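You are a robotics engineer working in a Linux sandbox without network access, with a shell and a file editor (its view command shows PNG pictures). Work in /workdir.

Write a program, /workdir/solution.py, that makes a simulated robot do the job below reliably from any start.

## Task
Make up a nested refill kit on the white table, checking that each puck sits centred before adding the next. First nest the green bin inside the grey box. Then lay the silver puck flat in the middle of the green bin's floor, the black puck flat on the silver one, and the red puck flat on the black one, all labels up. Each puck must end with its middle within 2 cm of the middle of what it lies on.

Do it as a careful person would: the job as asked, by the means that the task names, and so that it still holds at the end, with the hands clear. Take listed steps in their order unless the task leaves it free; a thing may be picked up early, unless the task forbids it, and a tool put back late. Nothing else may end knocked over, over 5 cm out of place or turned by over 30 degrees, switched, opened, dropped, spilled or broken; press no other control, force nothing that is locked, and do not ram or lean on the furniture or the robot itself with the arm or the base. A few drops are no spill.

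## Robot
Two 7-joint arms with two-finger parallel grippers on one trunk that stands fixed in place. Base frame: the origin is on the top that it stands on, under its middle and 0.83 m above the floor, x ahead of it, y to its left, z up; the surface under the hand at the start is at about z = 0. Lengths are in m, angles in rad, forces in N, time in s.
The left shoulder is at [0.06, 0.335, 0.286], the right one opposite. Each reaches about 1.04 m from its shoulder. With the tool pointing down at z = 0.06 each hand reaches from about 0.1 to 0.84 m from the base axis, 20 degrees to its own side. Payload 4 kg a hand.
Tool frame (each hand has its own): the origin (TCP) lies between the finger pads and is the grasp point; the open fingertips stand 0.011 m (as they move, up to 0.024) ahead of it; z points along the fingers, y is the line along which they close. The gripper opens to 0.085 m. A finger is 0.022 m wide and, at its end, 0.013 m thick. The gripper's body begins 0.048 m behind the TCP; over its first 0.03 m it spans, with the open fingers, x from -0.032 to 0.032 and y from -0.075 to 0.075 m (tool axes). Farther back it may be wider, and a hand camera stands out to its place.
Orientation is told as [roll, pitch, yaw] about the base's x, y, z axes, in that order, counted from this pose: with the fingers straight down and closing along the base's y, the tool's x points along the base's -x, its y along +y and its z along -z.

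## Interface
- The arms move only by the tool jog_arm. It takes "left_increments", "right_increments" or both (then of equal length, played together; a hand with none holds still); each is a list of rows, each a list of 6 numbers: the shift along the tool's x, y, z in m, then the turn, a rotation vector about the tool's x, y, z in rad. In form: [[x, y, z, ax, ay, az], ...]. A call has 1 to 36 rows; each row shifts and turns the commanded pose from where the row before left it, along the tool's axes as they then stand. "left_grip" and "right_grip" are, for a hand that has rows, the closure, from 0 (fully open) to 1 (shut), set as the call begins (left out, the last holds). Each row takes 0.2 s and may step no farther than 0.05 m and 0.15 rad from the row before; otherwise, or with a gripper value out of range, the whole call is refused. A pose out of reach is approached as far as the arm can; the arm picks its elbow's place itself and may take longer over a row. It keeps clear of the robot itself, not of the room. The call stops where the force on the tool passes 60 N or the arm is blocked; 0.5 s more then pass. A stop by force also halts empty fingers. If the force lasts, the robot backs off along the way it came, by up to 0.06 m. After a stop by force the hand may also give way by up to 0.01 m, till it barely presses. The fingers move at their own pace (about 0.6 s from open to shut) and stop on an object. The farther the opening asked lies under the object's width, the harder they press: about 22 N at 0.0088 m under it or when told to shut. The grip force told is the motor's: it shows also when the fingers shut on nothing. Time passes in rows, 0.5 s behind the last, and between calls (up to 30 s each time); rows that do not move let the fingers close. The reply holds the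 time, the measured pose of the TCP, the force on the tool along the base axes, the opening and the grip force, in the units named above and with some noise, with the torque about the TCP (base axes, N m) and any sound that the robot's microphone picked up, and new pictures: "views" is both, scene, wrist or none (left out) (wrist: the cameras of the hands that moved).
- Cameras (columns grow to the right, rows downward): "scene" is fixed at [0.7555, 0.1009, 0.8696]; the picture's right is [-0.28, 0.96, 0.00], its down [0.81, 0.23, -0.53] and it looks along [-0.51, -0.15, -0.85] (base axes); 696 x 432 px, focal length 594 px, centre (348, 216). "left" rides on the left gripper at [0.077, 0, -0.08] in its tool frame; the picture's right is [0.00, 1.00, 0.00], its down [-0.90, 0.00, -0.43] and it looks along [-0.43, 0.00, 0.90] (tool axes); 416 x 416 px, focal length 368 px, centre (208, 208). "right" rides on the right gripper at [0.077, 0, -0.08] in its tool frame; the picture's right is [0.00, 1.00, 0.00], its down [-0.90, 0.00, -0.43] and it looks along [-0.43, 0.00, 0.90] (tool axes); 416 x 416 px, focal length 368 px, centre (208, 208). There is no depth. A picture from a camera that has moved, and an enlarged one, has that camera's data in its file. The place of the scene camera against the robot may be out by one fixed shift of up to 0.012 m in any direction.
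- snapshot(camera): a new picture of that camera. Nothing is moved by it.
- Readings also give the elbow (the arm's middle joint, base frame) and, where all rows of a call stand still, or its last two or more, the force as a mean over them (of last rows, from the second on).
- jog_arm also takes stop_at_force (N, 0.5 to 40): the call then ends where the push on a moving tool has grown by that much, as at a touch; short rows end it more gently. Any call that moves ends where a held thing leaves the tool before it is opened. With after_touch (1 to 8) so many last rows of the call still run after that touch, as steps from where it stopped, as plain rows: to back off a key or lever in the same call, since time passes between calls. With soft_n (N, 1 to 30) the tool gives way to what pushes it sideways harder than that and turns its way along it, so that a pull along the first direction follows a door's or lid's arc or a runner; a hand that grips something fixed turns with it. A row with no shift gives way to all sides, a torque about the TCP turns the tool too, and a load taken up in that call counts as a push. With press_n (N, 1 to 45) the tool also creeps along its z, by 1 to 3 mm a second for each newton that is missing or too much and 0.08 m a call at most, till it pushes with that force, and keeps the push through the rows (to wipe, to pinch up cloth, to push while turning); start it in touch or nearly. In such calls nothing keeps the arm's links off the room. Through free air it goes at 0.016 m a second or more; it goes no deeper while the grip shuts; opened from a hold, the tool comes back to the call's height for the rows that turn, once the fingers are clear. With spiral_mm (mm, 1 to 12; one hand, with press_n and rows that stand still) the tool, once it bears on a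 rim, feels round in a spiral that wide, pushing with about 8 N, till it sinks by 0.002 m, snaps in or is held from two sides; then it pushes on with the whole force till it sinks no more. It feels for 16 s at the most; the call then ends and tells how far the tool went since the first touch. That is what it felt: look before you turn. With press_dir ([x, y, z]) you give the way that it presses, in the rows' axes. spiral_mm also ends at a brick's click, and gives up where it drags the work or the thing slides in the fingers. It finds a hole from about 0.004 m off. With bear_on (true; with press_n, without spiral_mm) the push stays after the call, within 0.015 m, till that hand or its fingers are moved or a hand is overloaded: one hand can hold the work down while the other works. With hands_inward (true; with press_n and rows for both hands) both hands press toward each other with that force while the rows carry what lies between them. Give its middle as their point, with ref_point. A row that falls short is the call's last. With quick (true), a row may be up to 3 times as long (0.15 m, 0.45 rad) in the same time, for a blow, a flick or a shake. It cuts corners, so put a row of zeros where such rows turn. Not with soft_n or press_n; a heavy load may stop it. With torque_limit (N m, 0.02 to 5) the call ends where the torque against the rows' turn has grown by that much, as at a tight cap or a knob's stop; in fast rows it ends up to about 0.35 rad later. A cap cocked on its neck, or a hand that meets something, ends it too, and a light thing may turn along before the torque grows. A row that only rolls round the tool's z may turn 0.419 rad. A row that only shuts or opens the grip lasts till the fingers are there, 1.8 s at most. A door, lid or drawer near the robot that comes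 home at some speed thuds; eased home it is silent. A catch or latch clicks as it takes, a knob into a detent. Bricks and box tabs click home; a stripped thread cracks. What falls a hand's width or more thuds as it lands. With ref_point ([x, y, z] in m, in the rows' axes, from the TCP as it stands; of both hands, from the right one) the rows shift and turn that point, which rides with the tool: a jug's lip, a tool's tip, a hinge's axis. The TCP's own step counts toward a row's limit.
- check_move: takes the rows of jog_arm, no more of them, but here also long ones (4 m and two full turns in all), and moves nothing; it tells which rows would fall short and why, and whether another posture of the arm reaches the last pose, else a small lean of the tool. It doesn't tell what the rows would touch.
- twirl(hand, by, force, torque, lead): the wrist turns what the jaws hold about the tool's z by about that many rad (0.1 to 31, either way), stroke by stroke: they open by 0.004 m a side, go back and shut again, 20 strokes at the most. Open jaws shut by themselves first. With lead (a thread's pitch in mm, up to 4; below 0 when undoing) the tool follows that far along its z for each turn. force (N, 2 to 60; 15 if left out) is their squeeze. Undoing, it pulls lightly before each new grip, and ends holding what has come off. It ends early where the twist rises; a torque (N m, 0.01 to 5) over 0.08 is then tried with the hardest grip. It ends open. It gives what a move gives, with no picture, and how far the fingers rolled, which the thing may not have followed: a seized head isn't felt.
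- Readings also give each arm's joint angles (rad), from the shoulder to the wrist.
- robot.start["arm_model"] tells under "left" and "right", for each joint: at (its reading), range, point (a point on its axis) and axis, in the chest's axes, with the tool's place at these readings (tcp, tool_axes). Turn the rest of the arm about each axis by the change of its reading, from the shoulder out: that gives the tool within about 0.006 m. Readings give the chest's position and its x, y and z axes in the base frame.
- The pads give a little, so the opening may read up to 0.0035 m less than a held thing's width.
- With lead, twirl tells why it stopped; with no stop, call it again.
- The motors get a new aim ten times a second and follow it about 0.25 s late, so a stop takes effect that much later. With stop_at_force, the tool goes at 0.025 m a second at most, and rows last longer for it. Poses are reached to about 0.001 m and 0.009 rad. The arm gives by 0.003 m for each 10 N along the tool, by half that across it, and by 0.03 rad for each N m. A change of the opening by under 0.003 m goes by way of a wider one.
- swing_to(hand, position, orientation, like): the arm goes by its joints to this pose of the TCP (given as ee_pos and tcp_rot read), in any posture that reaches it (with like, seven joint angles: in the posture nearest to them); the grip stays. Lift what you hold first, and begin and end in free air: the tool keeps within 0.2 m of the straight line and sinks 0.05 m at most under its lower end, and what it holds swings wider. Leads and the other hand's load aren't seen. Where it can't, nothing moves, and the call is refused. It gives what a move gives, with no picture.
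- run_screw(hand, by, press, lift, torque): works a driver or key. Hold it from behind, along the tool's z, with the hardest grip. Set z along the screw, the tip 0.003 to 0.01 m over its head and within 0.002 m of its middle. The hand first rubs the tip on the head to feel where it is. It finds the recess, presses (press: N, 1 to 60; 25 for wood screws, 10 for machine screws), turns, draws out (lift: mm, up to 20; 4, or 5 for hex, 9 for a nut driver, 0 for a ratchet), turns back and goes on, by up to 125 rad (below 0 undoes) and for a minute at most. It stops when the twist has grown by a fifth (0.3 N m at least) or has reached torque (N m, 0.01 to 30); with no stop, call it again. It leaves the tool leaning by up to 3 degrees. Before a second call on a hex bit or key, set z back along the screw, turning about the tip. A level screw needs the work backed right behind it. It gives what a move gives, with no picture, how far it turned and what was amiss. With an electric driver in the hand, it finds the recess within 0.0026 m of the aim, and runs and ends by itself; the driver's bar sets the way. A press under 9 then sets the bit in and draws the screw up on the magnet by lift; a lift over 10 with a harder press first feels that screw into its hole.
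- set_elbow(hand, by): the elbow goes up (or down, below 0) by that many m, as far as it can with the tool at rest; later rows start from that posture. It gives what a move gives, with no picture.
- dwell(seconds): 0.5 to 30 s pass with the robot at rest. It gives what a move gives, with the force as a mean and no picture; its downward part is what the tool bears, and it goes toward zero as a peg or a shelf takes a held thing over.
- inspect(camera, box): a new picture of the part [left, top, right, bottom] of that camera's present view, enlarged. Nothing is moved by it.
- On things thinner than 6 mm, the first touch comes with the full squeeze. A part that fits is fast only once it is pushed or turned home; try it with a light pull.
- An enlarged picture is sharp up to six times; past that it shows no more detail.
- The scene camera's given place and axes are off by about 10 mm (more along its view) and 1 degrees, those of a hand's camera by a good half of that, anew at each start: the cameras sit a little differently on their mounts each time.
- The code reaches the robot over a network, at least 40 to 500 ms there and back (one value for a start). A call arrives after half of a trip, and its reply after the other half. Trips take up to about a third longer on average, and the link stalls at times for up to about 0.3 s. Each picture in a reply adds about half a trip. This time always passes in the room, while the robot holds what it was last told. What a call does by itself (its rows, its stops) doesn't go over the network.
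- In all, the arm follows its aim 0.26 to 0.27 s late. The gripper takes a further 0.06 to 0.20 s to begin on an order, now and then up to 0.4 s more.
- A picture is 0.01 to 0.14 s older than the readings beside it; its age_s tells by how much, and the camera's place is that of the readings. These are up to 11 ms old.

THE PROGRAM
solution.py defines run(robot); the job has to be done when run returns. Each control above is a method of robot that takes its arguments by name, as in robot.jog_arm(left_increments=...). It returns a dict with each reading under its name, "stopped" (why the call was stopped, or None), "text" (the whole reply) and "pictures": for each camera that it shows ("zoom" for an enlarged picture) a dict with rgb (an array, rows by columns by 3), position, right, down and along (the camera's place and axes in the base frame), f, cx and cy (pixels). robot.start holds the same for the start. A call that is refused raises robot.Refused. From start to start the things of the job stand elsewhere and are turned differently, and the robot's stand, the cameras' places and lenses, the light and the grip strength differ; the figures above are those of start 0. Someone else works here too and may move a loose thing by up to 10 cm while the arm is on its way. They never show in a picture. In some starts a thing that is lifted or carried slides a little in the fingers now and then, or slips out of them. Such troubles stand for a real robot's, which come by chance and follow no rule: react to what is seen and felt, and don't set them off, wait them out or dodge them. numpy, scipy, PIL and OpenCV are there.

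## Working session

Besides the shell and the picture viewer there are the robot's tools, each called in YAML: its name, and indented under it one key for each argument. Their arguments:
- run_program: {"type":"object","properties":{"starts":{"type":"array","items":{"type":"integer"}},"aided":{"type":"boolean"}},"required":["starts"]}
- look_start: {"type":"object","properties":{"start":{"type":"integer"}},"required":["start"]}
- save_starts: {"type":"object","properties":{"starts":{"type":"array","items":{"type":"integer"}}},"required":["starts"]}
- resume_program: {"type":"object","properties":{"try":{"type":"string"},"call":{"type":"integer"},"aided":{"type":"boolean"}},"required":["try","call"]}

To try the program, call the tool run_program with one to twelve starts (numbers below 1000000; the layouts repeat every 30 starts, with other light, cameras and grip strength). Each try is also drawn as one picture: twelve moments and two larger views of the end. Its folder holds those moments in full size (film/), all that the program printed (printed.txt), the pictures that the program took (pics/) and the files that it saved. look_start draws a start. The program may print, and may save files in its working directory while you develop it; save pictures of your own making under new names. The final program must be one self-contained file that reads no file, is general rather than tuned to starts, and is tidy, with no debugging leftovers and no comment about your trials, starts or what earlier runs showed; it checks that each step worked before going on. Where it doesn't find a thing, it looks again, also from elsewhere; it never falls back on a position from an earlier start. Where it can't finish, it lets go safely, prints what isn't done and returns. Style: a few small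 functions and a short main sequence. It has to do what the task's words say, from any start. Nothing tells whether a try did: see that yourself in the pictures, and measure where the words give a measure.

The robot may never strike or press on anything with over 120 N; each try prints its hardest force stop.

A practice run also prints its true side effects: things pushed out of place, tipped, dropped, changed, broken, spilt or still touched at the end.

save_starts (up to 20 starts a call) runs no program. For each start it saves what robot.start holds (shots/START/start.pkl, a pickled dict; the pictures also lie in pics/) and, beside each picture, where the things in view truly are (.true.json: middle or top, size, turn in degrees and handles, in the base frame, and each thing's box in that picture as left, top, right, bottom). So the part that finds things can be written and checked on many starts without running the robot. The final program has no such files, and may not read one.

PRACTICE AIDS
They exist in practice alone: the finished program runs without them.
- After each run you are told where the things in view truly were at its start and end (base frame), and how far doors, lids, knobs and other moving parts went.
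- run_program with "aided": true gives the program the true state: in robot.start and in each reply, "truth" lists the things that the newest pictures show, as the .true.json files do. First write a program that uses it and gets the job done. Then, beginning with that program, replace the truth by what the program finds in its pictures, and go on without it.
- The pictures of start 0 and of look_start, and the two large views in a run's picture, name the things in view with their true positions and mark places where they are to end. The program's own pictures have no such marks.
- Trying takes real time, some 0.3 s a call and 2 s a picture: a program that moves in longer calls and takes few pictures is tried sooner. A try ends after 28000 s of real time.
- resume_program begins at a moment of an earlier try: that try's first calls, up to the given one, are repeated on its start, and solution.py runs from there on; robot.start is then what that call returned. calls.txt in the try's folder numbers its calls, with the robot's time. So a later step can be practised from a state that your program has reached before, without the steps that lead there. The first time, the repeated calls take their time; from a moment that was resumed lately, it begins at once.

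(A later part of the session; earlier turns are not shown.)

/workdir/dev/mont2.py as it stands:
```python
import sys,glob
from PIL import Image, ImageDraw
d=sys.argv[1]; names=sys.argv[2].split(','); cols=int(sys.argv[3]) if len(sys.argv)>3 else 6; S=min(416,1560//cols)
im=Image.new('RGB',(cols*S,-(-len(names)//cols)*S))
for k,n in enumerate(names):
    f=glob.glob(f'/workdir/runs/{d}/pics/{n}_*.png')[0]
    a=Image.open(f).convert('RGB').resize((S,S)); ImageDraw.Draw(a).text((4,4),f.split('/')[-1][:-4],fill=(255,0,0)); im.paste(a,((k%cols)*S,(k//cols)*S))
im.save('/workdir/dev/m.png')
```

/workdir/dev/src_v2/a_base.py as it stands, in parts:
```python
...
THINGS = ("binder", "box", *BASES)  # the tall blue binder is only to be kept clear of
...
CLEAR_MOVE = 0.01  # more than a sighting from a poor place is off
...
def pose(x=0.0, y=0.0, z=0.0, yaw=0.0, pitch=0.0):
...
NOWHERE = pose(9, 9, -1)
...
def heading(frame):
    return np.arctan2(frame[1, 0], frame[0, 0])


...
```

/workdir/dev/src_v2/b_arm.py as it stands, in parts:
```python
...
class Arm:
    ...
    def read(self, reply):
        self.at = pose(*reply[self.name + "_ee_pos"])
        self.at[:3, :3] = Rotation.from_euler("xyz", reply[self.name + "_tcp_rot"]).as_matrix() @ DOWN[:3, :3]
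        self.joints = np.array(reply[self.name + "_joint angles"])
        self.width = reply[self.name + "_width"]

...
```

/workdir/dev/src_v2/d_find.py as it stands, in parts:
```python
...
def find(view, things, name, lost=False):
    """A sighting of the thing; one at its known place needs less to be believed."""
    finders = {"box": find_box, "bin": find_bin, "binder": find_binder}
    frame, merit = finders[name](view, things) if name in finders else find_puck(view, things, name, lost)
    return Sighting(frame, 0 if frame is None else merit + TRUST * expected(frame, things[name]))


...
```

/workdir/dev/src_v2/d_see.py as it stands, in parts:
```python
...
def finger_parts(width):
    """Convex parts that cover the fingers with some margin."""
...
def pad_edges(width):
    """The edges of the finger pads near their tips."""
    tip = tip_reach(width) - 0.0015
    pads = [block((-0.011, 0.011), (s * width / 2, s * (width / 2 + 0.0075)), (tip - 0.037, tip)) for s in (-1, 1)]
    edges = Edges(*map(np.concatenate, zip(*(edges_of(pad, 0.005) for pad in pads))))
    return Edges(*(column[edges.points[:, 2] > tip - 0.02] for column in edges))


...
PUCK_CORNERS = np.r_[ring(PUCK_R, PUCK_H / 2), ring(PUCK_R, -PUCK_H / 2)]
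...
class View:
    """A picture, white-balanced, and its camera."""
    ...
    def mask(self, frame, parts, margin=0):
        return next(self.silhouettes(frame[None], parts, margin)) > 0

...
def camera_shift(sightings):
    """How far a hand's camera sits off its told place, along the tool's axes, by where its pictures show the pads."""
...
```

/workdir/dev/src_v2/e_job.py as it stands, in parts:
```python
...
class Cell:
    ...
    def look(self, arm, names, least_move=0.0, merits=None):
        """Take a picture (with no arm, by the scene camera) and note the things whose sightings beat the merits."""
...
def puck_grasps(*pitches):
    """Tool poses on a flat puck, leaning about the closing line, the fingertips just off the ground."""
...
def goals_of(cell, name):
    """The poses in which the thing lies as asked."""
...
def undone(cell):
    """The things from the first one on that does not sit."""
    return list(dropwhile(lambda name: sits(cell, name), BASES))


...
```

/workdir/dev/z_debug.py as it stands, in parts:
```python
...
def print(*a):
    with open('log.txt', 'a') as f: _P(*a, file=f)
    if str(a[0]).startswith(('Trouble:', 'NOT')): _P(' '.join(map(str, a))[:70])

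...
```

View /workdir/dev/m.png

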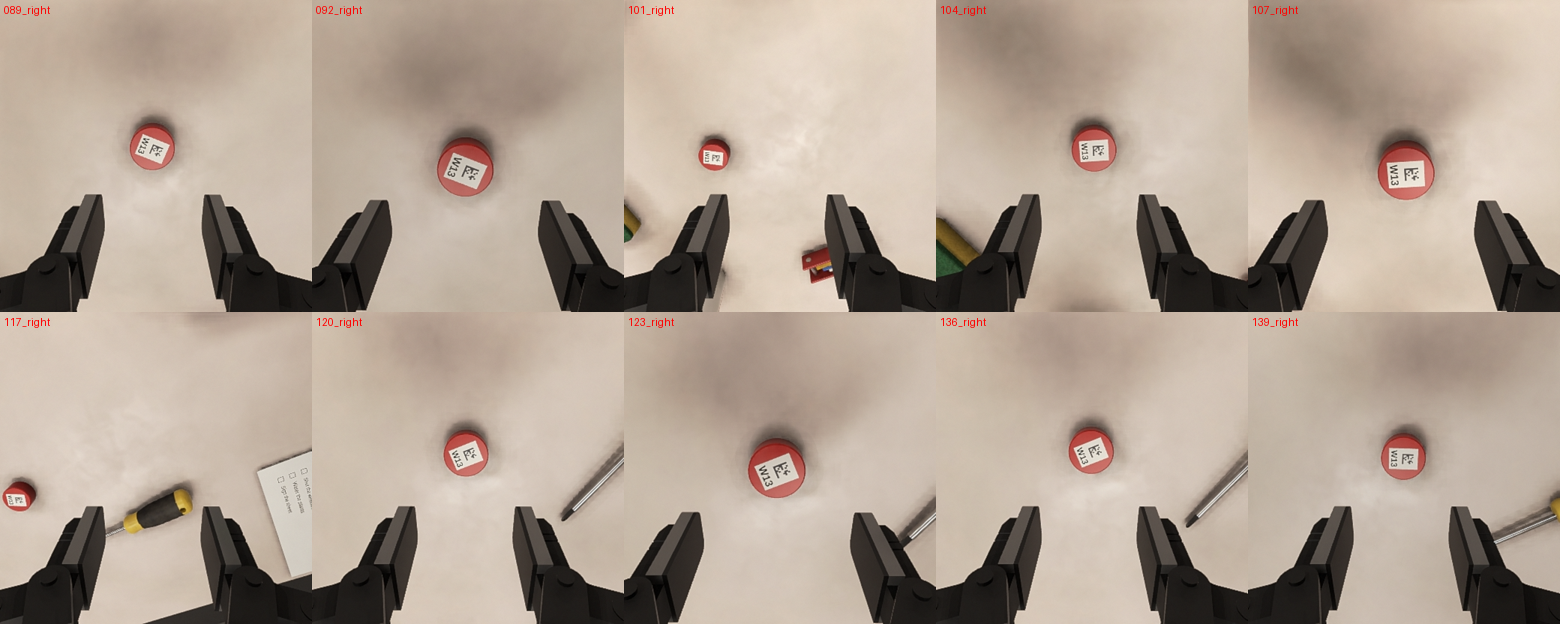

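View /workdir/runs/034_start208/film.png

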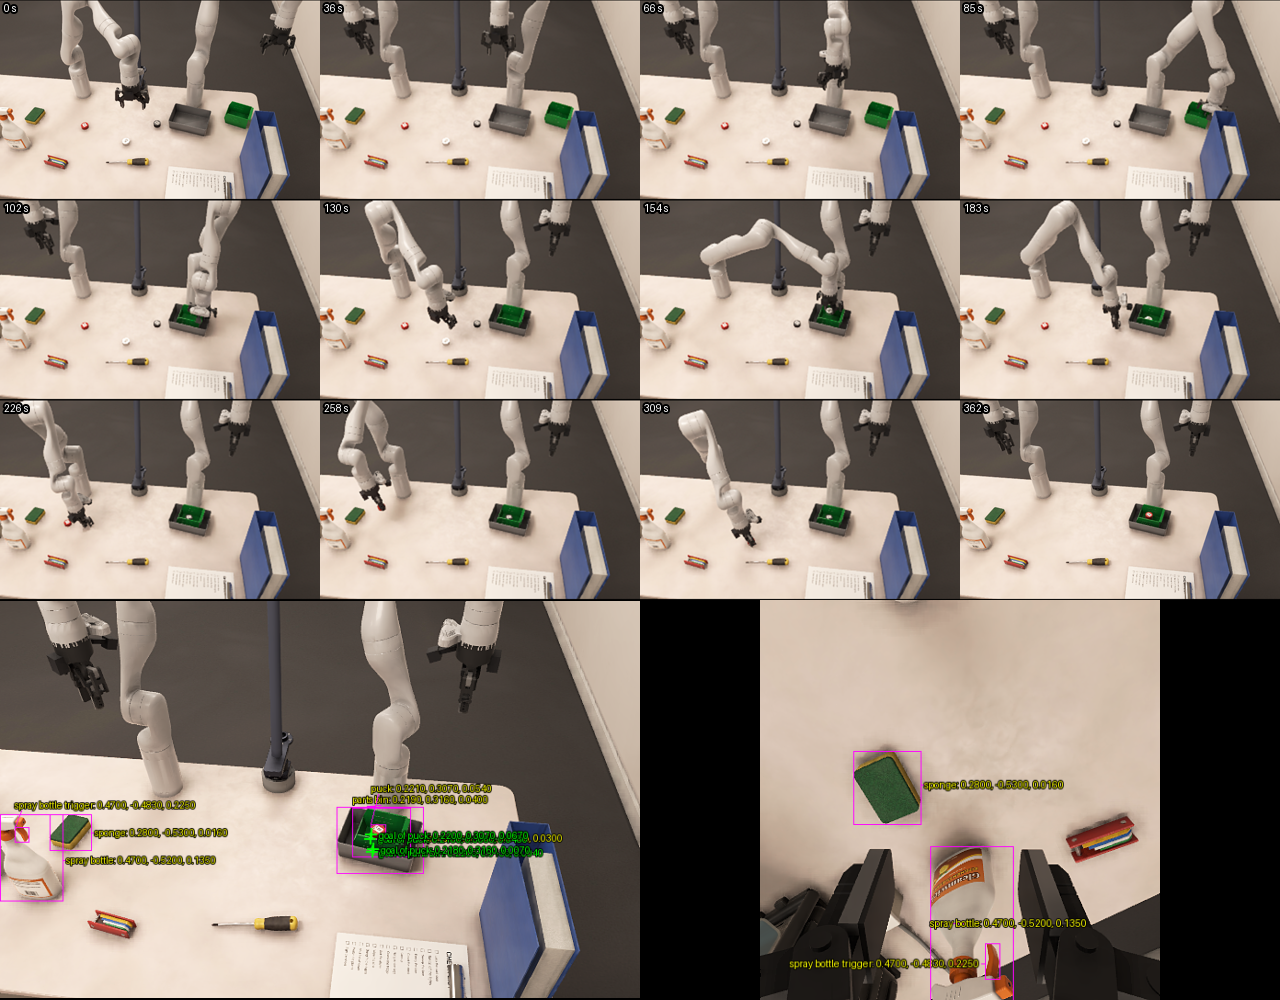

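run_program:
  starts: [215,216,217,218,219,220,221,223,224]

```text
start 215: the program ran to its end; ended at 411 s after 136 calls; force stops 0; side effects: none; picture: runs/035_start215/film.png
truly, at the start (base frame, m): parts bin middle [0.232, 0.393, 0.036], turned -74.0 degrees; spare box top [0.223, -0.015, 0.004], turned -84.0 degrees; puck middle [0.378, -0.062, 0.01], turned -171.0 degrees; first green parts bin top [0.231, 0.394, 0.003], turned -74.0 degrees; puck middle [0.074, -0.112, 0.01], turned 45.0 degrees; puck middle [0.204, -0.233, 0.01], turned -2.0 degrees; ring binder middle [0.55, 0.4, 0.159], turned -90.0 degrees; parts box middle [0.223, -0.015, 0.03], turned -84.0 degrees; clipboard middle [0.61, 0.047, 0.009], turned 0.0 degrees; cross screwdriver middle [0.51, -0.303, 0.015], turned -84.0 degrees
truly, at the end (base frame, m): parts bin middle [0.216, -0.035, 0.04], turned 6.0 degrees; spare box top [0.221, -0.022, 0.004], turned -84.0 degrees; puck middle [0.207, -0.039, 0.017], turned -105.0 degrees; first green parts bin top [0.215, -0.035, 0.007], turned 6.0 degrees; puck middle [0.207, -0.043, 0.035], turned 55.0 degrees; puck middle [0.207, -0.043, 0.054], turned 15.0 degrees
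Trouble: the silver is not in the fingers
Trouble: the black no longer sits
Trouble: the black was out of the fingers' reach
The bin sits on the box, 14 mm off its middle.
The silver sits on the bin, 5 mm off its middle.
The black sits on the silver, 10 mm off its middle.
The red sits on the black, 0 mm off its middle.

start 216: the program ran to its end; ended at 265 s after 104 calls; force stops 0; side effects: none; picture: runs/035_start216/film.png
truly, at the start (base frame, m): parts bin middle [0.237, 0.277, 0.036], turned 116.0 degrees; spare box top [0.284, 0.009, 0.004], turned -4.0 degrees; puck middle [0.446, -0.106, 0.01], turned -146.0 degrees; first green parts bin top [0.238, 0.277, 0.003], turned 116.0 degrees; puck middle [0.119, -0.066, 0.01], turned 3.0 degrees; puck middle [0.41, -0.202, 0.01], turned -122.0 degrees; ring binder middle [0.55, 0.45, 0.159], turned -90.0 degrees; cross screwdriver middle [0.51, -0.258, 0.015], turned -84.0 degrees; parts box middle [0.284, 0.009, 0.03], turned -4.0 degrees; clipboard middle [0.61, 0.092, 0.009], turned 0.0 degrees
truly, at the end (base frame, m): parts bin middle [0.283, 0.014, 0.04], turned 83.0 degrees; puck middle [0.283, 0.005, 0.017], turned -98.0 degrees; puck middle [0.286, 0.006, 0.036], turned -36.0 degrees; puck middle [0.286, 0.007, 0.054], turned -114.0 degrees
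Trouble: stopped in row 5 (right hand): the held thing left the tool; the commanded pose is now the measured one
The bin sits on the box, 5 mm off its middle.
The silver sits on the bin, 10 mm off its middle.
The black sits on the silver, 2 mm off its middle.
The red sits on the black, 2 mm off its middle.

start 217: the program ran to its end; ended at 247 s after 86 calls; force stops 0; side effects: none; picture: runs/035_start217/film.png
truly, at the start (base frame, m): parts bin middle [0.248, 0.129, 0.036], turned 114.0 degrees; spare box top [0.332, -0.074, 0.004], turned -92.0 degrees; puck middle [0.331, -0.267, 0.01], turned 18.0 degrees; first green parts bin top [0.248, 0.128, 0.003], turned 114.0 degrees; puck middle [0.105, -0.044, 0.01], turned -34.0 degrees; puck middle [0.271, -0.292, 0.01], turned -98.0 degrees; spray bottle trigger middle [0.42, -0.633, 0.225], turned to -0.0 degrees (shut 0.0, open 20.0); hex key set middle [0.5, -0.45, 0.014], turned -100.0 degrees; clipboard middle [0.56, 0.077, 0.009], turned 0.0 degrees; cross screwdriver middle [0.46, -0.273, 0.015], turned -84.0 degrees; spray bottle middle [0.42, -0.67, 0.135], turned -90.0 degrees; parts box middle [0.332, -0.074, 0.03], turned -92.0 degrees; ring binder middle [0.5, 0.45, 0.159], turned -90.0 degrees
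truly, at the end (base frame, m): parts bin middle [0.336, -0.071, 0.04], turned -2.0 degrees; puck middle [0.328, -0.079, 0.036], turned 59.0 degrees; puck middle [0.328, -0.078, 0.054], turned -6.0 degrees; spray bottle trigger middle [0.42, -0.633, 0.225], turned to -0.0 degrees (shut 0.0, open 20.0); ring binder middle [0.5, 0.45, 0.159], turned -90.0 degrees
truly, parts that move: spray bottle trigger turns from 0 (shut) to 20 (open) degrees: -0 at the start, -0 to -0 on the way, -0 at the end
The bin sits on the box, 10 mm off its middle.
The silver sits on the bin, 8 mm off its middle.
The black sits on the silver, 2 mm off its middle.
The red sits on the black, 2 mm off its middle.

start 218: the program ran to its end; ended at 268 s after 85 calls; force stops 0; side effects: none; picture: runs/035_start218/film.png
truly, at the start (base frame, m): parts bin middle [0.187, 0.314, 0.036], turned -93.0 degrees; spare box top [0.218, 0.019, 0.004], turned -23.0 degrees; puck middle [0.209, -0.239, 0.01], turned 91.0 degrees; puck middle [0.093, -0.173, 0.01], turned 127.0 degrees; puck middle [0.188, -0.308, 0.01], turned -6.0 degrees; clipboard middle [0.462, 0.2, 0.009], turned 0.0 degrees; hex key set middle [0.55, -0.4, 0.014], turned -100.0 degrees; cross screwdriver middle [0.362, -0.15, 0.015], turned -84.0 degrees; parts box middle [0.218, 0.019, 0.03], turned -23.0 degrees
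truly, at the end (base frame, m): parts bin middle [0.214, 0.02, 0.04], turned -112.0 degrees; spare box top [0.218, 0.019, 0.004], turned -23.0 degrees; puck middle [0.219, 0.025, 0.017], turned 138.0 degrees; first green parts bin top [0.214, 0.02, 0.007], turned -112.0 degrees; puck middle [0.223, 0.025, 0.036], turned 123.0 degrees; puck middle [0.221, 0.026, 0.054], turned -51.0 degrees; spray bottle trigger middle [0.47, -0.583, 0.225], turned to -0.0 degrees (shut 0.0, open 20.0)
truly, parts that move: spray bottle trigger turns from 0 (shut) to 20 (open) degrees: -0 at the start, -0 to -0 on the way, -0 at the end
The bin sits on the box, 3 mm off its middle.
The silver sits on the bin, 5 mm off its middle.
The black sits on the silver, 4 mm off its middle.
The red sits on the black, 1 mm off its middle.

start 219: the program ran to its end; ended at 272 s after 103 calls; force stops 0; side effects: none; picture: runs/035_start219/film.png
truly, at the start (base frame, m): parts bin middle [0.258, 0.294, 0.036], turned 9.0 degrees; spare box top [0.343, 0.113, 0.004], turned -78.0 degrees; puck middle [0.428, -0.155, 0.01], turned -161.0 degrees; first green parts bin top [0.257, 0.294, 0.003], turned 9.0 degrees; puck middle [0.13, -0.026, 0.01], turned 129.0 degrees; puck middle [0.201, -0.337, 0.01], turned 103.0 degrees; ring binder middle [0.55, 0.4, 0.159], turned -90.0 degrees; cross screwdriver middle [0.51, -0.152, 0.015], turned -84.0 degrees; parts box middle [0.343, 0.113, 0.03], turned -78.0 degrees; clipboard middle [0.61, 0.198, 0.009], turned 0.0 degrees
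truly, at the end (base frame, m): parts bin middle [0.34, 0.116, 0.04], turned 11.0 degrees; spare box top [0.343, 0.113, 0.004], turned -78.0 degrees; puck middle [0.327, 0.113, 0.017], turned -162.0 degrees; first green parts bin top [0.339, 0.116, 0.007], turned 11.0 degrees; puck middle [0.327, 0.116, 0.036], turned 105.0 degrees; puck middle [0.326, 0.114, 0.054], turned -29.0 degrees
Trouble: the bin is not in the fingers
The bin sits on the box, 9 mm off its middle.
The silver sits on the bin, 14 mm off its middle.
The black sits on the silver, 2 mm off its middle.
The red sits on the black, 3 mm off its middle.

start 220: the program ran to its end; ended at 222 s after 82 calls; force stops 0; side effects: none; picture: runs/035_start220/film.png
truly, at the start (base frame, m): parts bin middle [0.104, 0.176, 0.036], turned -18.0 degrees; spare box top [0.383, -0.014, 0.004], turned -9.0 degrees; puck middle [0.591, -0.119, 0.01], turned 38.0 degrees; puck middle [0.142, 0.017, 0.01], turned 111.0 degrees; puck middle [0.374, -0.404, 0.01], turned -121.0 degrees; ring binder middle [0.55, 0.4, 0.159], turned -90.0 degrees; cross screwdriver middle [0.51, -0.214, 0.015], turned -84.0 degrees; parts box middle [0.383, -0.014, 0.03], turned -9.0 degrees; clipboard middle [0.61, 0.136, 0.009], turned 0.0 degrees
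truly, at the end (base frame, m): parts bin middle [0.376, -0.017, 0.04], turned -99.0 degrees; puck middle [0.375, -0.008, 0.017], turned 82.0 degrees; first green parts bin top [0.376, -0.016, 0.007], turned -99.0 degrees; puck middle [0.372, -0.008, 0.036], turned 108.0 degrees; puck middle [0.372, -0.009, 0.054], turned -113.0 degrees
truly, parts that move: spray bottle trigger turns from 0 (shut) to 20 (open) degrees: -0 at the start, -0 to -0 on the way, -0 at the end
The bin sits on the box, 5 mm off its middle.
The silver sits on the bin, 5 mm off its middle.
The black sits on the silver, 2 mm off its middle.
The red sits on the black, 1 mm off its middle.

start 221: the program ran to its end; ended at 305 s after 105 calls; force stops 0; side effects: none; picture: runs/035_start221/film.png
truly, at the start (base frame, m): parts bin middle [0.282, 0.713, 0.036], turned 3.0 degrees; spare box top [0.229, 0.521, 0.004], turned -72.0 degrees; puck middle [0.49, 0.319, 0.01], turned 70.0 degrees; first green parts bin top [0.281, 0.713, 0.003], turned 3.0 degrees; puck middle [0.027, 0.445, 0.01], turned -125.0 degrees; puck middle [0.043, 0.224, 0.01], turned 153.0 degrees; hex key set middle [0.55, 0.0, 0.014], turned -100.0 degrees; cross screwdriver middle [0.412, 0.25, 0.015], turned -84.0 degrees; sponge middle [0.28, -0.23, 0.016]; parts box middle [0.229, 0.521, 0.03], turned -72.0 degrees
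truly, at the end (base frame, m): parts bin middle [0.229, 0.527, 0.04], turned 20.0 degrees; spare box top [0.229, 0.521, 0.004], turned -72.0 degrees; puck middle [0.219, 0.525, 0.017], turned -151.0 degrees; first green parts bin top [0.228, 0.527, 0.007], turned 20.0 degrees; puck middle [0.22, 0.521, 0.036], turned -118.0 degrees; puck middle [0.22, 0.521, 0.054], turned -21.0 degrees; parts box middle [0.229, 0.521, 0.03], turned -72.0 degrees; sponge middle [0.28, -0.23, 0.016]; spray bottle middle [0.47, -0.22, 0.135], turned -90.0 degrees
truly, parts that move: spray bottle trigger turns from 0 (shut) to 20 (open) degrees: -0 at the start, -0 to -0 on the way, -0 at the end
The bin sits on the box, 5 mm off its middle.
The silver sits on the bin, 11 mm off its middle.
The black sits on the silver, 0 mm off its middle.
The red sits on the black, 2 mm off its middle.

start 223: the program ran to its end; ended at 257 s after 99 calls; force stops 0; side effects: none; picture: runs/035_start223/film.png
truly, at the start (base frame, m): parts bin middle [0.218, 0.331, 0.036], turned 30.0 degrees; spare box top [0.327, -0.001, 0.004], turned -158.0 degrees; puck middle [0.294, -0.18, 0.01], turned 118.0 degrees; first green parts bin top [0.218, 0.331, 0.003], turned 30.0 degrees; puck middle [0.109, -0.089, 0.01], turned 96.0 degrees; puck middle [0.209, -0.202, 0.01], turned -157.0 degrees; cross screwdriver middle [0.51, -0.208, 0.015], turned -84.0 degrees; parts box middle [0.327, -0.001, 0.03], turned -158.0 degrees; ring binder middle [0.55, 0.5, 0.159], turned -90.0 degrees; hex key set middle [0.55, -0.4, 0.014], turned -100.0 degrees; clipboard middle [0.61, 0.142, 0.009], turned 0.0 degrees
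truly, at the end (base frame, m): parts bin middle [0.322, -0.003, 0.04], turned -68.0 degrees; puck middle [0.317, 0.006, 0.017], turned 137.0 degrees; puck middle [0.316, 0.006, 0.036], turned 135.0 degrees; puck middle [0.315, 0.006, 0.054], turned -153.0 degrees; spray bottle trigger middle [0.47, -0.583, 0.225], turned to -0.0 degrees (shut 0.0, open 20.0)
truly, parts that move: spray bottle trigger turns from 0 (shut) to 20 (open) degrees: -0 at the start, -0 to -0 on the way, -0 at the end
The bin sits on the box, 4 mm off its middle.
The silver sits on the bin, 10 mm off its middle.
The black sits on the silver, 1 mm off its middle.
The red sits on the black, 1 mm off its middle.

start 224: the program ran to its end; ended at 290 s after 91 calls; force stops 0; side effects: none; picture: runs/035_start224/film.png
truly, at the start (base frame, m): parts bin middle [0.244, 0.406, 0.036], turned -164.0 degrees; spare box top [0.376, 0.19, 0.004], turned 50.0 degrees; puck middle [0.421, 0.01, 0.01], turned -58.0 degrees; first green parts bin top [0.245, 0.406, 0.003], turned -164.0 degrees; puck middle [0.088, 0.074, 0.01], turned 54.0 degrees; puck middle [0.301, -0.121, 0.01], turned 11.0 degrees; ring binder middle [0.55, 0.5, 0.159], turned -90.0 degrees; parts box middle [0.376, 0.19, 0.03], turned 50.0 degrees; cross screwdriver middle [0.51, -0.098, 0.015], turned -84.0 degrees; clipboard middle [0.61, 0.252, 0.009], turned 0.0 degrees
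truly, at the end (base frame, m): parts bin middle [0.37, 0.197, 0.04], turned 140.0 degrees; spare box top [0.376, 0.19, 0.004], turned 50.0 degrees; puck middle [0.373, 0.184, 0.017], turned 46.0 degrees; first green parts bin top [0.37, 0.197, 0.007], turned 140.0 degrees; puck middle [0.377, 0.187, 0.035], turned 62.0 degrees; puck middle [0.378, 0.187, 0.054], turned 55.0 degrees; spray bottle trigger middle [0.47, -0.583, 0.225], turned to -0.0 degrees (shut 0.0, open 20.0)
truly, parts that move: spray bottle trigger turns from 0 (shut) to 20 (open) degrees: -0 at the start, -0 to -0 on the way, -0 at the end
The bin sits on the box, 10 mm off its middle.
The silver sits on the bin, 12 mm off its middle.
The black sits on the silver, 3 mm off its middle.
The red sits on the black, 2 mm off its middle.
```

```bash
cd /workdir; ls runs/035_start215/pics | grep png | tr '\n' ' '; N=$(ls runs/035_start215/pics | grep png | cut -c1-3 | tail -24 | tr '\n' ',' | sed 's/,$//'); python3 dev/mont2.py 035_start215 $N 6; tail -75 runs/035_start215/calls.txt | tr '\n' ';'
```

```text
000_left.png 000_right.png 000_scene.png 005_right.png 008_right.png 011_left.png 014_left.png 017_left.png 021_right.png 024_right.png 028_right.png 031_right.png 036_right.png 043_right.png 046_right.png 049_right.png 053_right.png 056_right.png 066_right.png 069_right.png 072_right.png 078_right.png 081_right.png 085_right.png 092_left.png 095_left.png 101_left.png 103_left.png 108_left.png 110_left.png 114_left.png 119_left.png 122_left.png 124_left.png 132_left.png 136_left.png 148_left.png 150_left.png 152_left.png 154_left.png 160_left.png 162_left.png 167_left.png 62 192.0 s jog_arm;63 193.9 s jog_arm;64 194.4 s snapshot;65 203.6 s jog_arm;66 207.0 s swing_to;67 213.2 s jog_arm;68 215.3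 s set_elbow;69 215.7 s snapshot;70 221.5 s jog_arm;71 222.0 s snapshot;72 226.9 s jog_arm;73 229.1 s jog_arm;74 231.5 s jog_arm;75 234.6 s jog_arm;76 235.2 s snapshot;77 239.1 s jog_arm;78 239.7 s snapshot;79 245.9 s jog_arm;80 247.3 s jog_arm;81 249.1 s jog_arm;82 249.7 s snapshot;83 257.0 s jog_arm;84 257.5 s snapshot;85 262.1 s jog_arm;86 263.5 s jog_arm;87 263.9 s snapshot;88 268.7 s jog_arm;89 270.9 s jog_arm;90 273.3 s jog_arm;91 276.0 s jog_arm;92 276.5 s snapshot;93 280.5 s jog_arm;94 281.1 s snapshot;95 283.7 s jog_arm;96 284.2 s snapshot;97 288.3 s dwell;98 289.5 s jog_arm;99 292.1 s jog_arm;100 298.3 s jog_arm;101 300.0 s jog_arm;102 302.0 s jog_arm;103 302.5 s snapshot;104 304.9 s jog_arm;105 307.7 s jog_arm;106 308.2 s snapshot;107 322.4 s jog_arm;108 324.1 s jog_arm;109 328.3 s jog_arm;110 336.6 s jog_arm;111 338.2 s jog_arm;112 340.0 s jog_arm;113 343.8 s dwell;114 345.0 s jog_arm;115 347.4 s jog_arm;116 348.0 s snapshot;117 351.8 s jog_arm;118 352.3 s snapshot;119 359.1 s jog_arm;120 359.7 s snapshot;121 363.4 s jog_arm;122 363.9 s snapshot;123 368.6 s jog_arm;124 370.7 s jog_arm;125 373.1 s jog_arm;126 375.7 s jog_arm;127 376.2 s snapshot;128 379.3 s jog_arm;129 379.8 s snapshot;130 385.5 s jog_arm;131 387.2 s jog_arm;132 388.8 s jog_arm;133 389.4 s snapshot;134 399.0 s jog_arm;135 402.1 s jog_arm;136 410.4 s swing_to;
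```

View /workdir/dev/m.png

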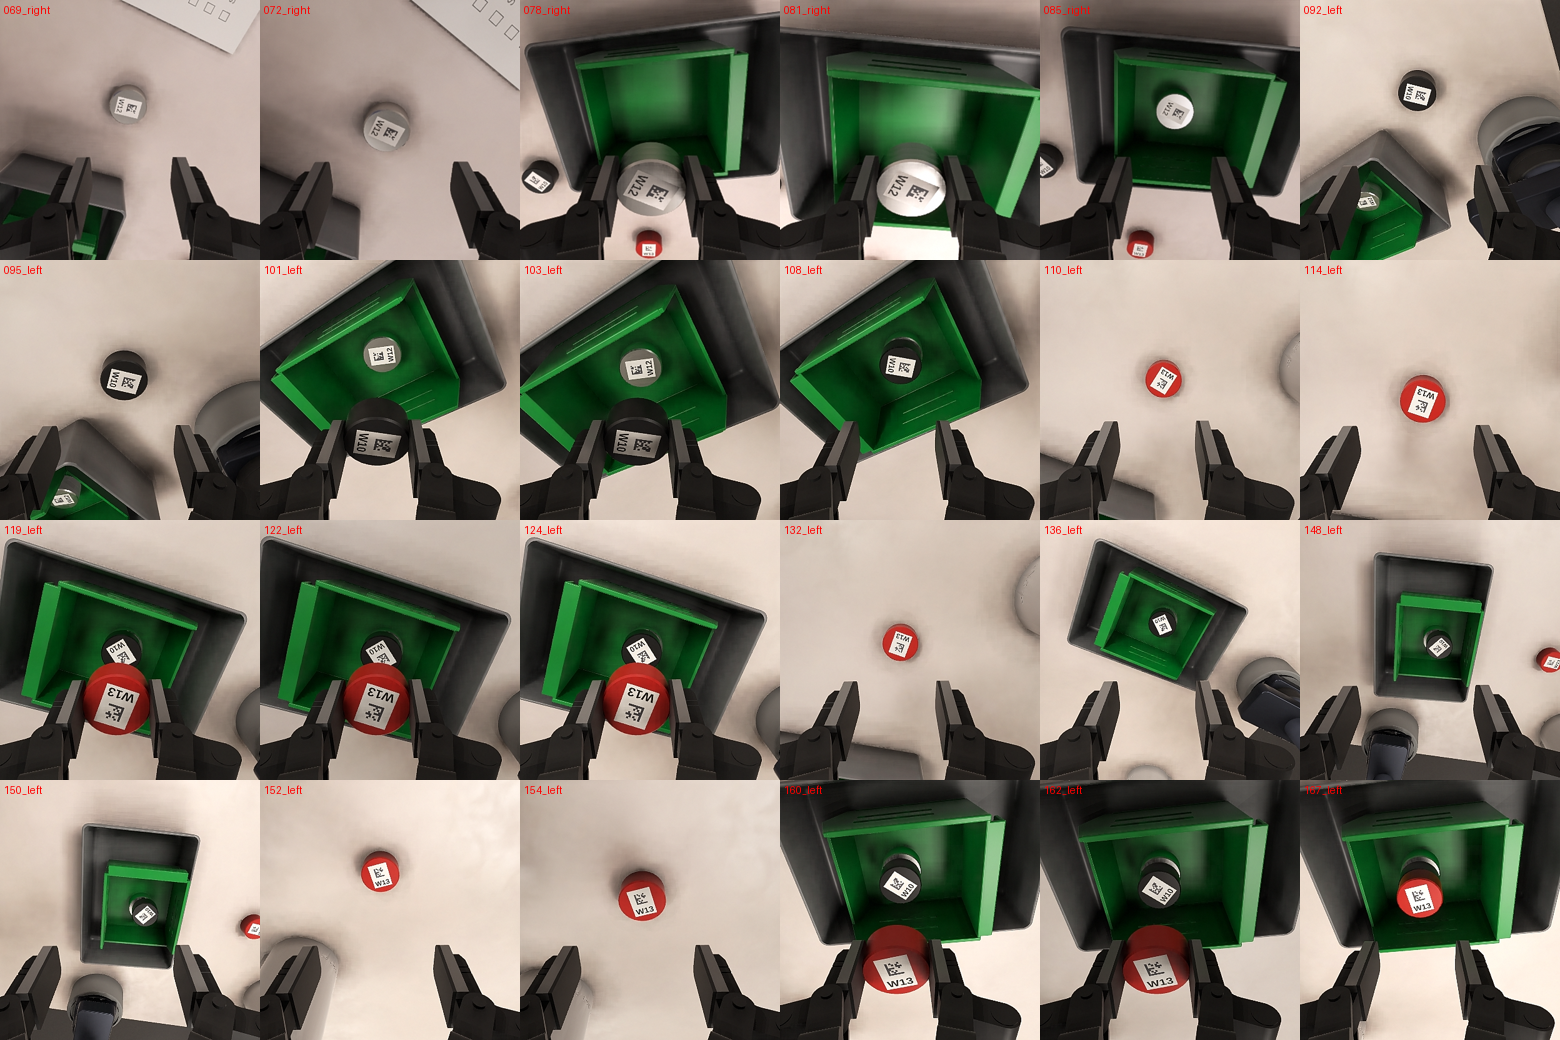

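```bash
cd /workdir; cat dev/u6.py; cat runs/035_start215/pics/119_left.json; cat dev/z_debug.py
```

```text
import sys,pickle,json,glob
from PIL import Image
SRC=''.join(open('/workdir/src/'+f).read() for f in ('a_base.py','b_arm.py','c_clear.py','d_see.py','d_find.py','e_job.py'))
exec(compile(SRC,'sol','exec'))
np.set_printoptions(linewidth=200,suppress=True,precision=3)
def load(run,n,width=0.045,shift=np.zeros(3)):
    f=glob.glob(f'/workdir/runs/{run}/pics/{n}_*.json')[0]; p=json.load(open(f)); p['rgb']=np.array(Image.open(f[:-4]+'png').convert('RGB'))
    al,dn,rt=(np.array(p[k]) for k in('along','down','right'))
    T=np.eye(4); T[:3,:3]=Rotation.from_matrix(np.c_[-0.43*al-0.9*dn,rt,0.9*al-0.43*dn]).as_matrix(); T[:3,3]=p['position']-T[:3,:3]@(0.077,0,-0.08)
    v=View(p); v.frame[:3,3]+=T[:3,:3]@shift; v.hidden=v.mask(T,finger_parts(width)); return v,T
things=pickle.load(open('/workdir/dev/u1.pkl','rb'))['things']; things['bin']=pose(0.266,0.037,0.004,np.radians(81)); things['silver']=pose(0.4,-0.35,0.0095,0,np.pi)
if __name__=='__main__':
    run='033_start192'; sh={}
    for cam,ns in (('right',('024','029','034')),('left',('028','040'))):
        S=[]
        for n in ns: v,T=load(run,n); S.append((v,T,pad_edges(0.066)))
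        sh[cam]=camera_shift(S)
    print(sh); pickle.dump(sh,open('dev/u6.pkl','wb'))
    for n in sys.argv[1].split(','):
        cam='left' if glob.glob(f'/workdir/runs/{run}/pics/{n}_left*') else 'right'
        v,T=load(run,n,0.066 if int(n)>196 else 0.045,sh[cam]); f,m=find(v,things,'silver',True)
        print(n,cam,'->',None if f is None else (f[:3,3],label_up(f),round(m,2)), '|', [(s.frame[:3,3].round(3).tolist(),label_up(s.frame),round(float(s.merit),2),colour_name(v,s.frame,things),bool(tool_like(v,s.frame,things))) for s in outlined_pucks(v,things,'silver',True)[:3]])
        if f is not None and m>1: things['silver']=f
{"position": [0.2406, -0.0764, 0.2365], "right": [-0.92, -0.392, 0.0025], "down": [-0.3728, 0.8768, 0.3036], "along": [-0.1211, 0.2783, -0.9528], "f": 367.9, "cx": 208.0, "cy": 208.0, "age_s": 0.034}

# ================================================================ development only
import pickle as _pickle
from itertools import combinations as _comb
_S = dict(n=-1, cell=None, out={})
_P = print
def print(*a):
    with open('log.txt', 'a') as f: _P(*a, file=f)
    if str(a[0]).startswith(('Trouble:', 'NOT')): _P(' '.join(map(str, a))[:70])

def _truth(truth, cell):
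    th = cell.things; out = {}; held = cell.load.name if cell.load else None
    pk = [x for x in truth if x['name'] == 'puck']
    if len(pk) == 3: names = PUCKS
    else:
        last = _S.setdefault('last', {})
        where = {n: (cell.load.arm.at if n == held else last.get(n, pose(9, 9))) for n in PUCKS}
        names = min(_comb(PUCKS, len(pk)), key=lambda c: sum(min(0.15, np.linalg.norm(where[n][:3, 3] - p['centre']), np.linalg.norm(th.get(n, pose(9))[:3, 3] - p['centre'])) for n, p in zip(c, pk)))
    for n, p in zip(names, pk): out[n] = pose(*p['centre'][:2], np.mean(p['foot_top_z'])); out[n + '_tilt'] = p['tilt']
    for x in truth:
        if x['name'] == 'parts bin': out['bin'] = pose(*x['centre'][:2], x['foot_top_z'][0], np.radians(x['yaw'])); out['bin_tilt'] = x['tilt']
        if x['name'] == 'parts box': out['box'] = pose(*x['centre'][:2], 0, np.radians(x['yaw']))
        if x['name'] == 'spare box': out['box'] = pose(*x['top'][:2], 0, np.radians(x['yaw']))
        if x['name'] == 'ring binder': out['binder'] = pose(*x['centre'][:2], 0, np.radians(x['yaw'] + 90))
    _S.setdefault('last', {}).update(out)
    return out

class _Robot:
    def __init__(s, r): s.r = r; s.start = r.start; s.Refused = r.Refused; s.calls = 0
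    def __getattr__(s, k):
        def call(**kw):
            s.calls += 1; reply = getattr(s.r, k)(**kw); cell = _S['cell']; _S['t'] = reply.get('t') or _S.get('t')
            if k == 'snapshot':
                _S['n'] += 1; _S['out'] = _truth(reply['truth'], cell) if 'truth' in reply else {}; load = cell.load
                _S['dump'] = dict(cam=kw['camera'], pic=reply['pictures'][kw['camera']], truth=reply.get('truth'), known=dict(cell.things), out=_S['out'], held=load.name if load else None, grasp=load.grasp if load else None, arms=[(a.at, a.joints, a.width) for a in cell.arms], shifts=dict(cell.eyes.shifts), call=s.calls)
                _pickle.dump(_S['dump'], open(f"v{_S['n']:03d}.pkl", 'wb'))
            return reply
        return call

_Cell, _find, _run, _pick, _release = Cell, find, run, pick, release
class Cell(_Cell):
    def __init__(s, robot):
        super().__init__(robot); _S['cell'] = s
        if 'truth' in robot.start: _truth(robot.start['truth'], s)

def find(view, things, name, lost=False):
    f, m = _find(view, things, name, lost); t = _S['out'].get(name); n = _S['n']
    if n > 4 or m > 1:
        txt = f"  v{n} z{view.frame[2, 3]:.2f} {name} m{m:.1f}" + (f" at {np.round(f[:3, 3], 3)} up{label_up(f)}" if f is not None else '')
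        if t is not None and f is not None:
            e = (f - t)[:3, 3] * 1000
            txt += f" err {np.round(e)} tilt {_S['out'].get(name + '_tilt')}" + (' BAD' if m > 1 and np.linalg.norm(e) > (20 if view.frame[2, 3] > 0.45 else 8) else ' MISS' if m <= 1 else '')
        elif m > 1 and _S['out']: txt += ' GHOST'
        print(txt)
    return Sighting(f, m)

def pick(cell, name, plan, replan):
    print(f"plan {name} {plan.arm.name} cost {plan.cost:.1f} w {plan.width} pitch {np.degrees(np.arcsin(plan.pick[2, 0])):.0f} to {np.round(plan.put[:3, 3], 3)} t={_S.get('t')} call {cell.robot.calls}")
    _pick(cell, name, plan, replan)

def release(cell, tool):
    print('release', cell.load.name, np.round(step(tool, cell.load.arm.at)[:3] * 1000), cell.load.arm.width)
    _release(cell, tool)

def run(robot):
    _run(_Robot(robot)); print('T', _S.get('t'))

_drag0, _rub = drag, Arm.rub
def drag(cell, name, goals):
    print(f"drag {name} up{label_up(cell.things[name])} in bin {np.round((np.linalg.inv(cell.things['bin']) @ cell.things[name])[:3, 3], 3)} call {cell.robot.calls}")
    _drag0(cell, name, goals)
def _rub2(s, shift, force):
    a = s.at; _rub(s, shift, force); print('  rub', np.round(shift, 3), 'went', np.round((s.at - a)[:3, 3], 3))
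Arm.rub = _rub2
```

```bash
cd /workdir; export OMP_NUM_THREADS=1 OPENBLAS_NUM_THREADS=1; cat > dev/w1.py <<'E'
import sys,pickle,json,glob
from PIL import Image
SRC=''.join(open('/workdir/src/'+f).read() for f in ('a_base.py','b_arm.py','c_clear.py','d_see.py','d_find.py','e_job.py'))
exec(compile(SRC,'sol','exec'))
np.set_printoptions(linewidth=200,suppress=True,precision=4)
def load(run,n,width=0.045,shift=np.zeros(3),held=False):
    f=glob.glob(f'/workdir/runs/{run}/pics/{n}_*.json')[0]; p=json.load(open(f)); p['rgb']=np.array(Image.open(f[:-4]+'png').convert('RGB'))
    al,dn,rt=(np.array(p[k]) for k in('along','down','right'))
    T=np.eye(4); T[:3,:3]=Rotation.from_matrix(np.c_[-0.43*al-0.9*dn,rt,0.9*al-0.43*dn]).as_matrix(); T[:3,3]=p['position']-T[:3,:3]@(0.077,0,-0.08)
    v=View(p); v.frame[:3,3]+=T[:3,:3]@shift; v.hidden=v.mask(T,finger_parts(width))
    if held:
        g=puck_grasps(np.degrees(np.arcsin(T[2,0])))[0]; g2=puck_grasps(-np.degrees(np.arcsin(T[2,0])))[0]
        g=max((g,g2),key=lambda g:(T@np.linalg.inv(g))[2,2])
        v.hidden|=v.mask(T@np.linalg.inv(g),[1.15*PUCK_CORNERS])
    return v,T
if __name__=='__main__':
    run='035_start215'; sh={}
    for cam,ns in (('right',(('005',.066),('008',.066),('021',.066),('024',.066))),('left',(('011',.066),('014',.066),('017',.066),('092',.066)))):
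        S=[]
        for n,w in ns: v,T=load(run,n); S.append((v,T,pad_edges(w)))
        sh[cam]=camera_shift(S)
    print(sh)
    class C(Cell):
        def __init__(s): s.things=dict.fromkeys(THINGS,NOWHERE); s.unsure=set(); s.laid=set(); s.load=None; s.eyes=s
        def view(s,*a): return s.v
    c=C(); c.things['box']=pose(.223,-.015,0,np.radians(-84)); c.things['bin']=pose(.22,-.015,.004,np.radians(6)); c.laid={'bin'}
    def lk(n,names,w,held,least=0.0):
        cam='left' if glob.glob(f'/workdir/runs/{run}/pics/{n}_left*') else 'right'
        c.v,T=load(run,n,w,sh[cam],held)
        raw={k:find(c.v,c.things,k,k in c.unsure) for k in names}
        c.look(None,names,least)
        print(n,cam,f'z{T[2,3]:.3f}',{k:(None if f is None else (f[:3,3],round(np.degrees(heading(f))),round(float(m),2))) for k,(f,m) in raw.items()})
        print('      ',{k:c.things[k][:3,3] for k in ('bin','silver','black')}, undone(c))
    lk('049',['box','bin'],.024,False)
    lk('078',['bin'],.037,True); lk('081',['bin'],.037,True,CLEAR_MOVE)
    c.things['silver']=goals_of(c,'silver')[0]; c.laid.add('silver'); c.unsure.add('silver')
    lk('085',['silver'],.045,False)
    lk('101',['bin','silver'],.037,True,CLEAR_MOVE); lk('103',['bin'],.037,True,CLEAR_MOVE)
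    c.things['black']=goals_of(c,'black')[0]; c.laid.add('black'); c.unsure.add('black')
    lk('108',['black'],.045,False)
    lk('119',['bin','black'],.037,True,CLEAR_MOVE); lk('122',['bin'],.037,True,CLEAR_MOVE); lk('124',['bin','black'],.037,True,CLEAR_MOVE)
    c.unsure.add('black'); lk('136',['black'],.045,False)
    lk('148',['box','bin'],.066,False); lk('150',['black'],.066,False)
E
python3 dev/w1.py
```

```text
{'right': array([ 0.001 , -0.0008, -0.0066]), 'left': array([ 0.0056,  0.0074, -0.0096])}
049 right z0.150 {'box': (array([ 0.2247, -0.0176,  0.    ]), -86, 1.21), 'bin': (array([ 0.22 , -0.015,  0.004]), 6, 1.52)}
       {'bin': array([ 0.22 , -0.015,  0.004]), 'silver': array([ 9.,  9., -1.]), 'black': array([ 9.,  9., -1.])} ['silver', 'black', 'red']
078 right z0.150 {'bin': (array([ 0.2174, -0.0166,  0.004 ]), 5, 3.39)}
       {'bin': array([ 0.2174, -0.0166,  0.004 ]), 'silver': array([ 9.,  9., -1.]), 'black': array([ 9.,  9., -1.])} ['silver', 'black', 'red']
081 right z0.103 {'bin': (array([ 0.2173, -0.0218,  0.004 ]), 5, 2.52)}
       {'bin': array([ 0.2174, -0.0166,  0.004 ]), 'silver': array([ 9.,  9., -1.]), 'black': array([ 9.,  9., -1.])} ['silver', 'black', 'red']
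085 right z0.149 {'silver': (array([ 0.212 , -0.0162,  0.0165]), 5, 2.43)}
       {'bin': array([ 0.2174, -0.0166,  0.004 ]), 'silver': array([ 0.212 , -0.0162,  0.0165]), 'black': array([ 9.,  9., -1.])} ['black', 'red']
101 left z0.151 {'bin': (array([ 0.2212, -0.0156,  0.004 ]), 5, 3.8), 'silver': (array([ 0.2126, -0.0183,  0.0165]), 5, 2.65)}
       {'bin': array([ 0.2174, -0.0166,  0.004 ]), 'silver': array([ 0.212 , -0.0162,  0.0165]), 'black': array([ 9.,  9., -1.])} ['black', 'red']
103 left z0.124 {'bin': (array([ 0.221 , -0.0153,  0.004 ]), 5, 3.48)}
       {'bin': array([ 0.2174, -0.0166,  0.004 ]), 'silver': array([ 0.212 , -0.0162,  0.0165]), 'black': array([ 9.,  9., -1.])} ['black', 'red']
108 left z0.149 {'black': (array([ 0.215 , -0.018 ,  0.0355]), 5, 2.78)}
       {'bin': array([ 0.2174, -0.0166,  0.004 ]), 'silver': array([ 0.212 , -0.0162,  0.0165]), 'black': array([ 0.215 , -0.018 ,  0.0355])} ['red']
119 left z0.147 {'bin': (array([ 0.2222, -0.0145,  0.004 ]), 5, 2.46), 'black': (array([ 0.2157, -0.0168,  0.0355]), 5, 2.28)}
       {'bin': array([ 0.2174, -0.0166,  0.004 ]), 'silver': array([ 0.212 , -0.0162,  0.0165]), 'black': array([ 0.215 , -0.018 ,  0.0355])} ['red']
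122 left z0.140 {'bin': (array([ 0.2217, -0.0145,  0.004 ]), 5, 2.47)}
       {'bin': array([ 0.2174, -0.0166,  0.004 ]), 'silver': array([ 0.212 , -0.0162,  0.0165]), 'black': array([ 0.215 , -0.018 ,  0.0355])} ['red']
124 left z0.147 {'bin': (array([ 0.2336, -0.014 ,  0.004 ]), -174, 2.1), 'black': (array([ 0.2155, -0.0171,  0.0355]), 5, 2.37)}
       {'bin': array([ 0.2336, -0.014 ,  0.004 ]), 'silver': array([ 0.2391, -0.0143,  0.0165]), 'black': array([ 0.2155, -0.0171,  0.0355])} ['black', 'red']
136 left z0.249 {'black': (array([ 0.217 , -0.0158,  0.0355]), -174, 2.82)}
       {'bin': array([ 0.2336, -0.014 ,  0.004 ]), 'silver': array([ 0.2391, -0.0143,  0.0165]), 'black': array([ 0.217 , -0.0158,  0.0355])} ['black', 'red']
148 left z0.250 {'box': (array([ 0.2236, -0.0218,  0.    ]), -84, 2.7), 'bin': (array([ 0.2164, -0.0332,  0.004 ]), 6, 3.48)}
       {'bin': array([ 0.2164, -0.0332,  0.004 ]), 'silver': array([ 0.2109, -0.0329,  0.0165]), 'black': array([ 0.2329, -0.0311,  0.0355])} ['black', 'red']
150 left z0.249 {'black': (array([ 0.207 , -0.042 ,  0.0355]), 6, 2.09)}
       {'bin': array([ 0.2164, -0.0332,  0.004 ]), 'silver': array([ 0.2109, -0.0329,  0.0165]), 'black': array([ 0.207 , -0.042 ,  0.0355])} ['red']
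```

```bash
cd /workdir; nproc; export OMP_NUM_THREADS=1 OPENBLAS_NUM_THREADS=1; python3 - <<'E'
import glob,pickle,collections
c=collections.Counter(); keep=[]
for f in sorted(glob.glob('runs/*/v*.pkl')+glob.glob('runs/*/*/v*.pkl')):
    try: d=pickle.load(open(f,'rb'))
    except Exception as e: c['bad']+=1; continue
    if not isinstance(d,dict) or 'out' not in d: c['old']+=1; continue
    if 'bin' in d['out'] and d['cam']!='scene':
        b=d['out']['bin']; nested=b[2,3]>0.002 and b[2,3]<0.008
        k=d['known'].get('bin')
        a=d['arms'][d['cam']=='right'][0]
        import numpy as np
        near=np.linalg.norm(a[:2,3]-b[:2,3])<0.06
        c[(nested,d['held'] in ('silver','black','red'),bool(near))]+=1
        if nested and near: keep.append(f)
print(c); pickle.dump(keep,open('dev/w2.pkl','wb')); print(len(keep), keep[:3], keep[-3:])
E
sed -n 1,40p dev/u9.py
```

```text
2
Counter({(np.True_, False, False): 1935, (np.True_, False, True): 1018, (np.False_, False, False): 1000, (np.True_, True, True): 695, (np.False_, False, True): 598, (np.False_, True, False): 1})
1713 ['runs/008_start0/v014.pkl', 'runs/008_start0/v015.pkl', 'runs/008_start0/v019.pkl'] ['runs/026_start170/v026.pkl', 'runs/026_start170/v027.pkl', 'runs/026_start170/v028.pkl']
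"""Lost-puck search on stored views: hits on tilted pucks, and ghosts. Usage: u9.py SRC_DIR OUT"""
import sys
exec(open('/workdir/dev/vlib.py').read().replace("'/workdir/src/'",repr(sys.argv[1]+'/')))
from multiprocessing import Pool
def job(a):
    f,name,kind=a; v=pickle.load(open(f,'rb')); view=run_view(v); th={q:v['known'].get(q,NOWHERE) for q in THINGS}; th[name]=pose(0.6,-0.7,0.0095)
    fr,m=find(view,th,name,True); t=v['out'].get(name)
    if kind=='ghost':   # every believed on-edge or unlabelled sighting away from all true pucks
        P=[x['centre'][:2] for x in v['truth'] if x['name']=='puck']
        G=[s for s in outlined_pucks(view,th,name,True) if s.merit>1 and not tool_like(view,s.frame,th) and min([np.linalg.norm(s.frame[:2,3]-p) for p in P]+[9])>0.03]
        return a,[(np.round(s.frame[:3,3],3).tolist(),label_up(s.frame)) for s in G[:1]]
    return a,(m>1,None if fr is None else float(gap(fr,t)))
if __name__=='__main__':
    if not os.path.exists('/workdir/dev/u9_jobs.pkl'):
        A,B=[],[]
        for f in sorted(glob.glob('/workdir/runs/0[12]*/v*.pkl')):
            v=pickle.load(open(f,'rb'))
            if v['cam']=='scene' or 'shifts' not in v or v['held'] or not v['truth'] or sum(x['name']=='puck' for x in v['truth'])<3 or int(f[-7:-4])<5 or armof(v)[0][2,3]<0.14: continue
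            view=View(v['pic']); T=[k for k in PUCKS if v['out'][k+'_tilt']>20 and 10<view.pixels(v['out'][k],np.zeros((1,3))).min() and view.pixels(v['out'][k],np.zeros((1,3))).max()<400]
            A+=[(f,k,'hit') for k in T]; B.append((f,'silver','ghost',armof(v)[0][2,3]))
        rng=np.random.default_rng(0); far=[b[:3] for b in B if b[3]>0.35]; near=[b[:3] for b in B if b[3]<0.35]; print(len(A),len(far),len(near))
        pick=lambda L,n:[L[i] for i in rng.permutation(len(L))[:n]]
        pickle.dump(pick(A,100)+pick(far,130)+pick(near,130),open('/workdir/dev/u9_jobs.pkl','wb'))
    with Pool(2) as p: R=p.map(job,pickle.load(open('/workdir/dev/u9_jobs.pkl','rb')),4)
    pickle.dump(R,open(sys.argv[2],'wb'))
    H=[r for a,r in R if a[2]=='hit']; print('hits',sum(b and d<0.02 for b,d in H),'wrong',sum(b and d>=0.02 for b,d in H),'of',len(H))
    for a,r in R:
        if a[2]=='ghost' and r: print(a[0][14:],r)
```

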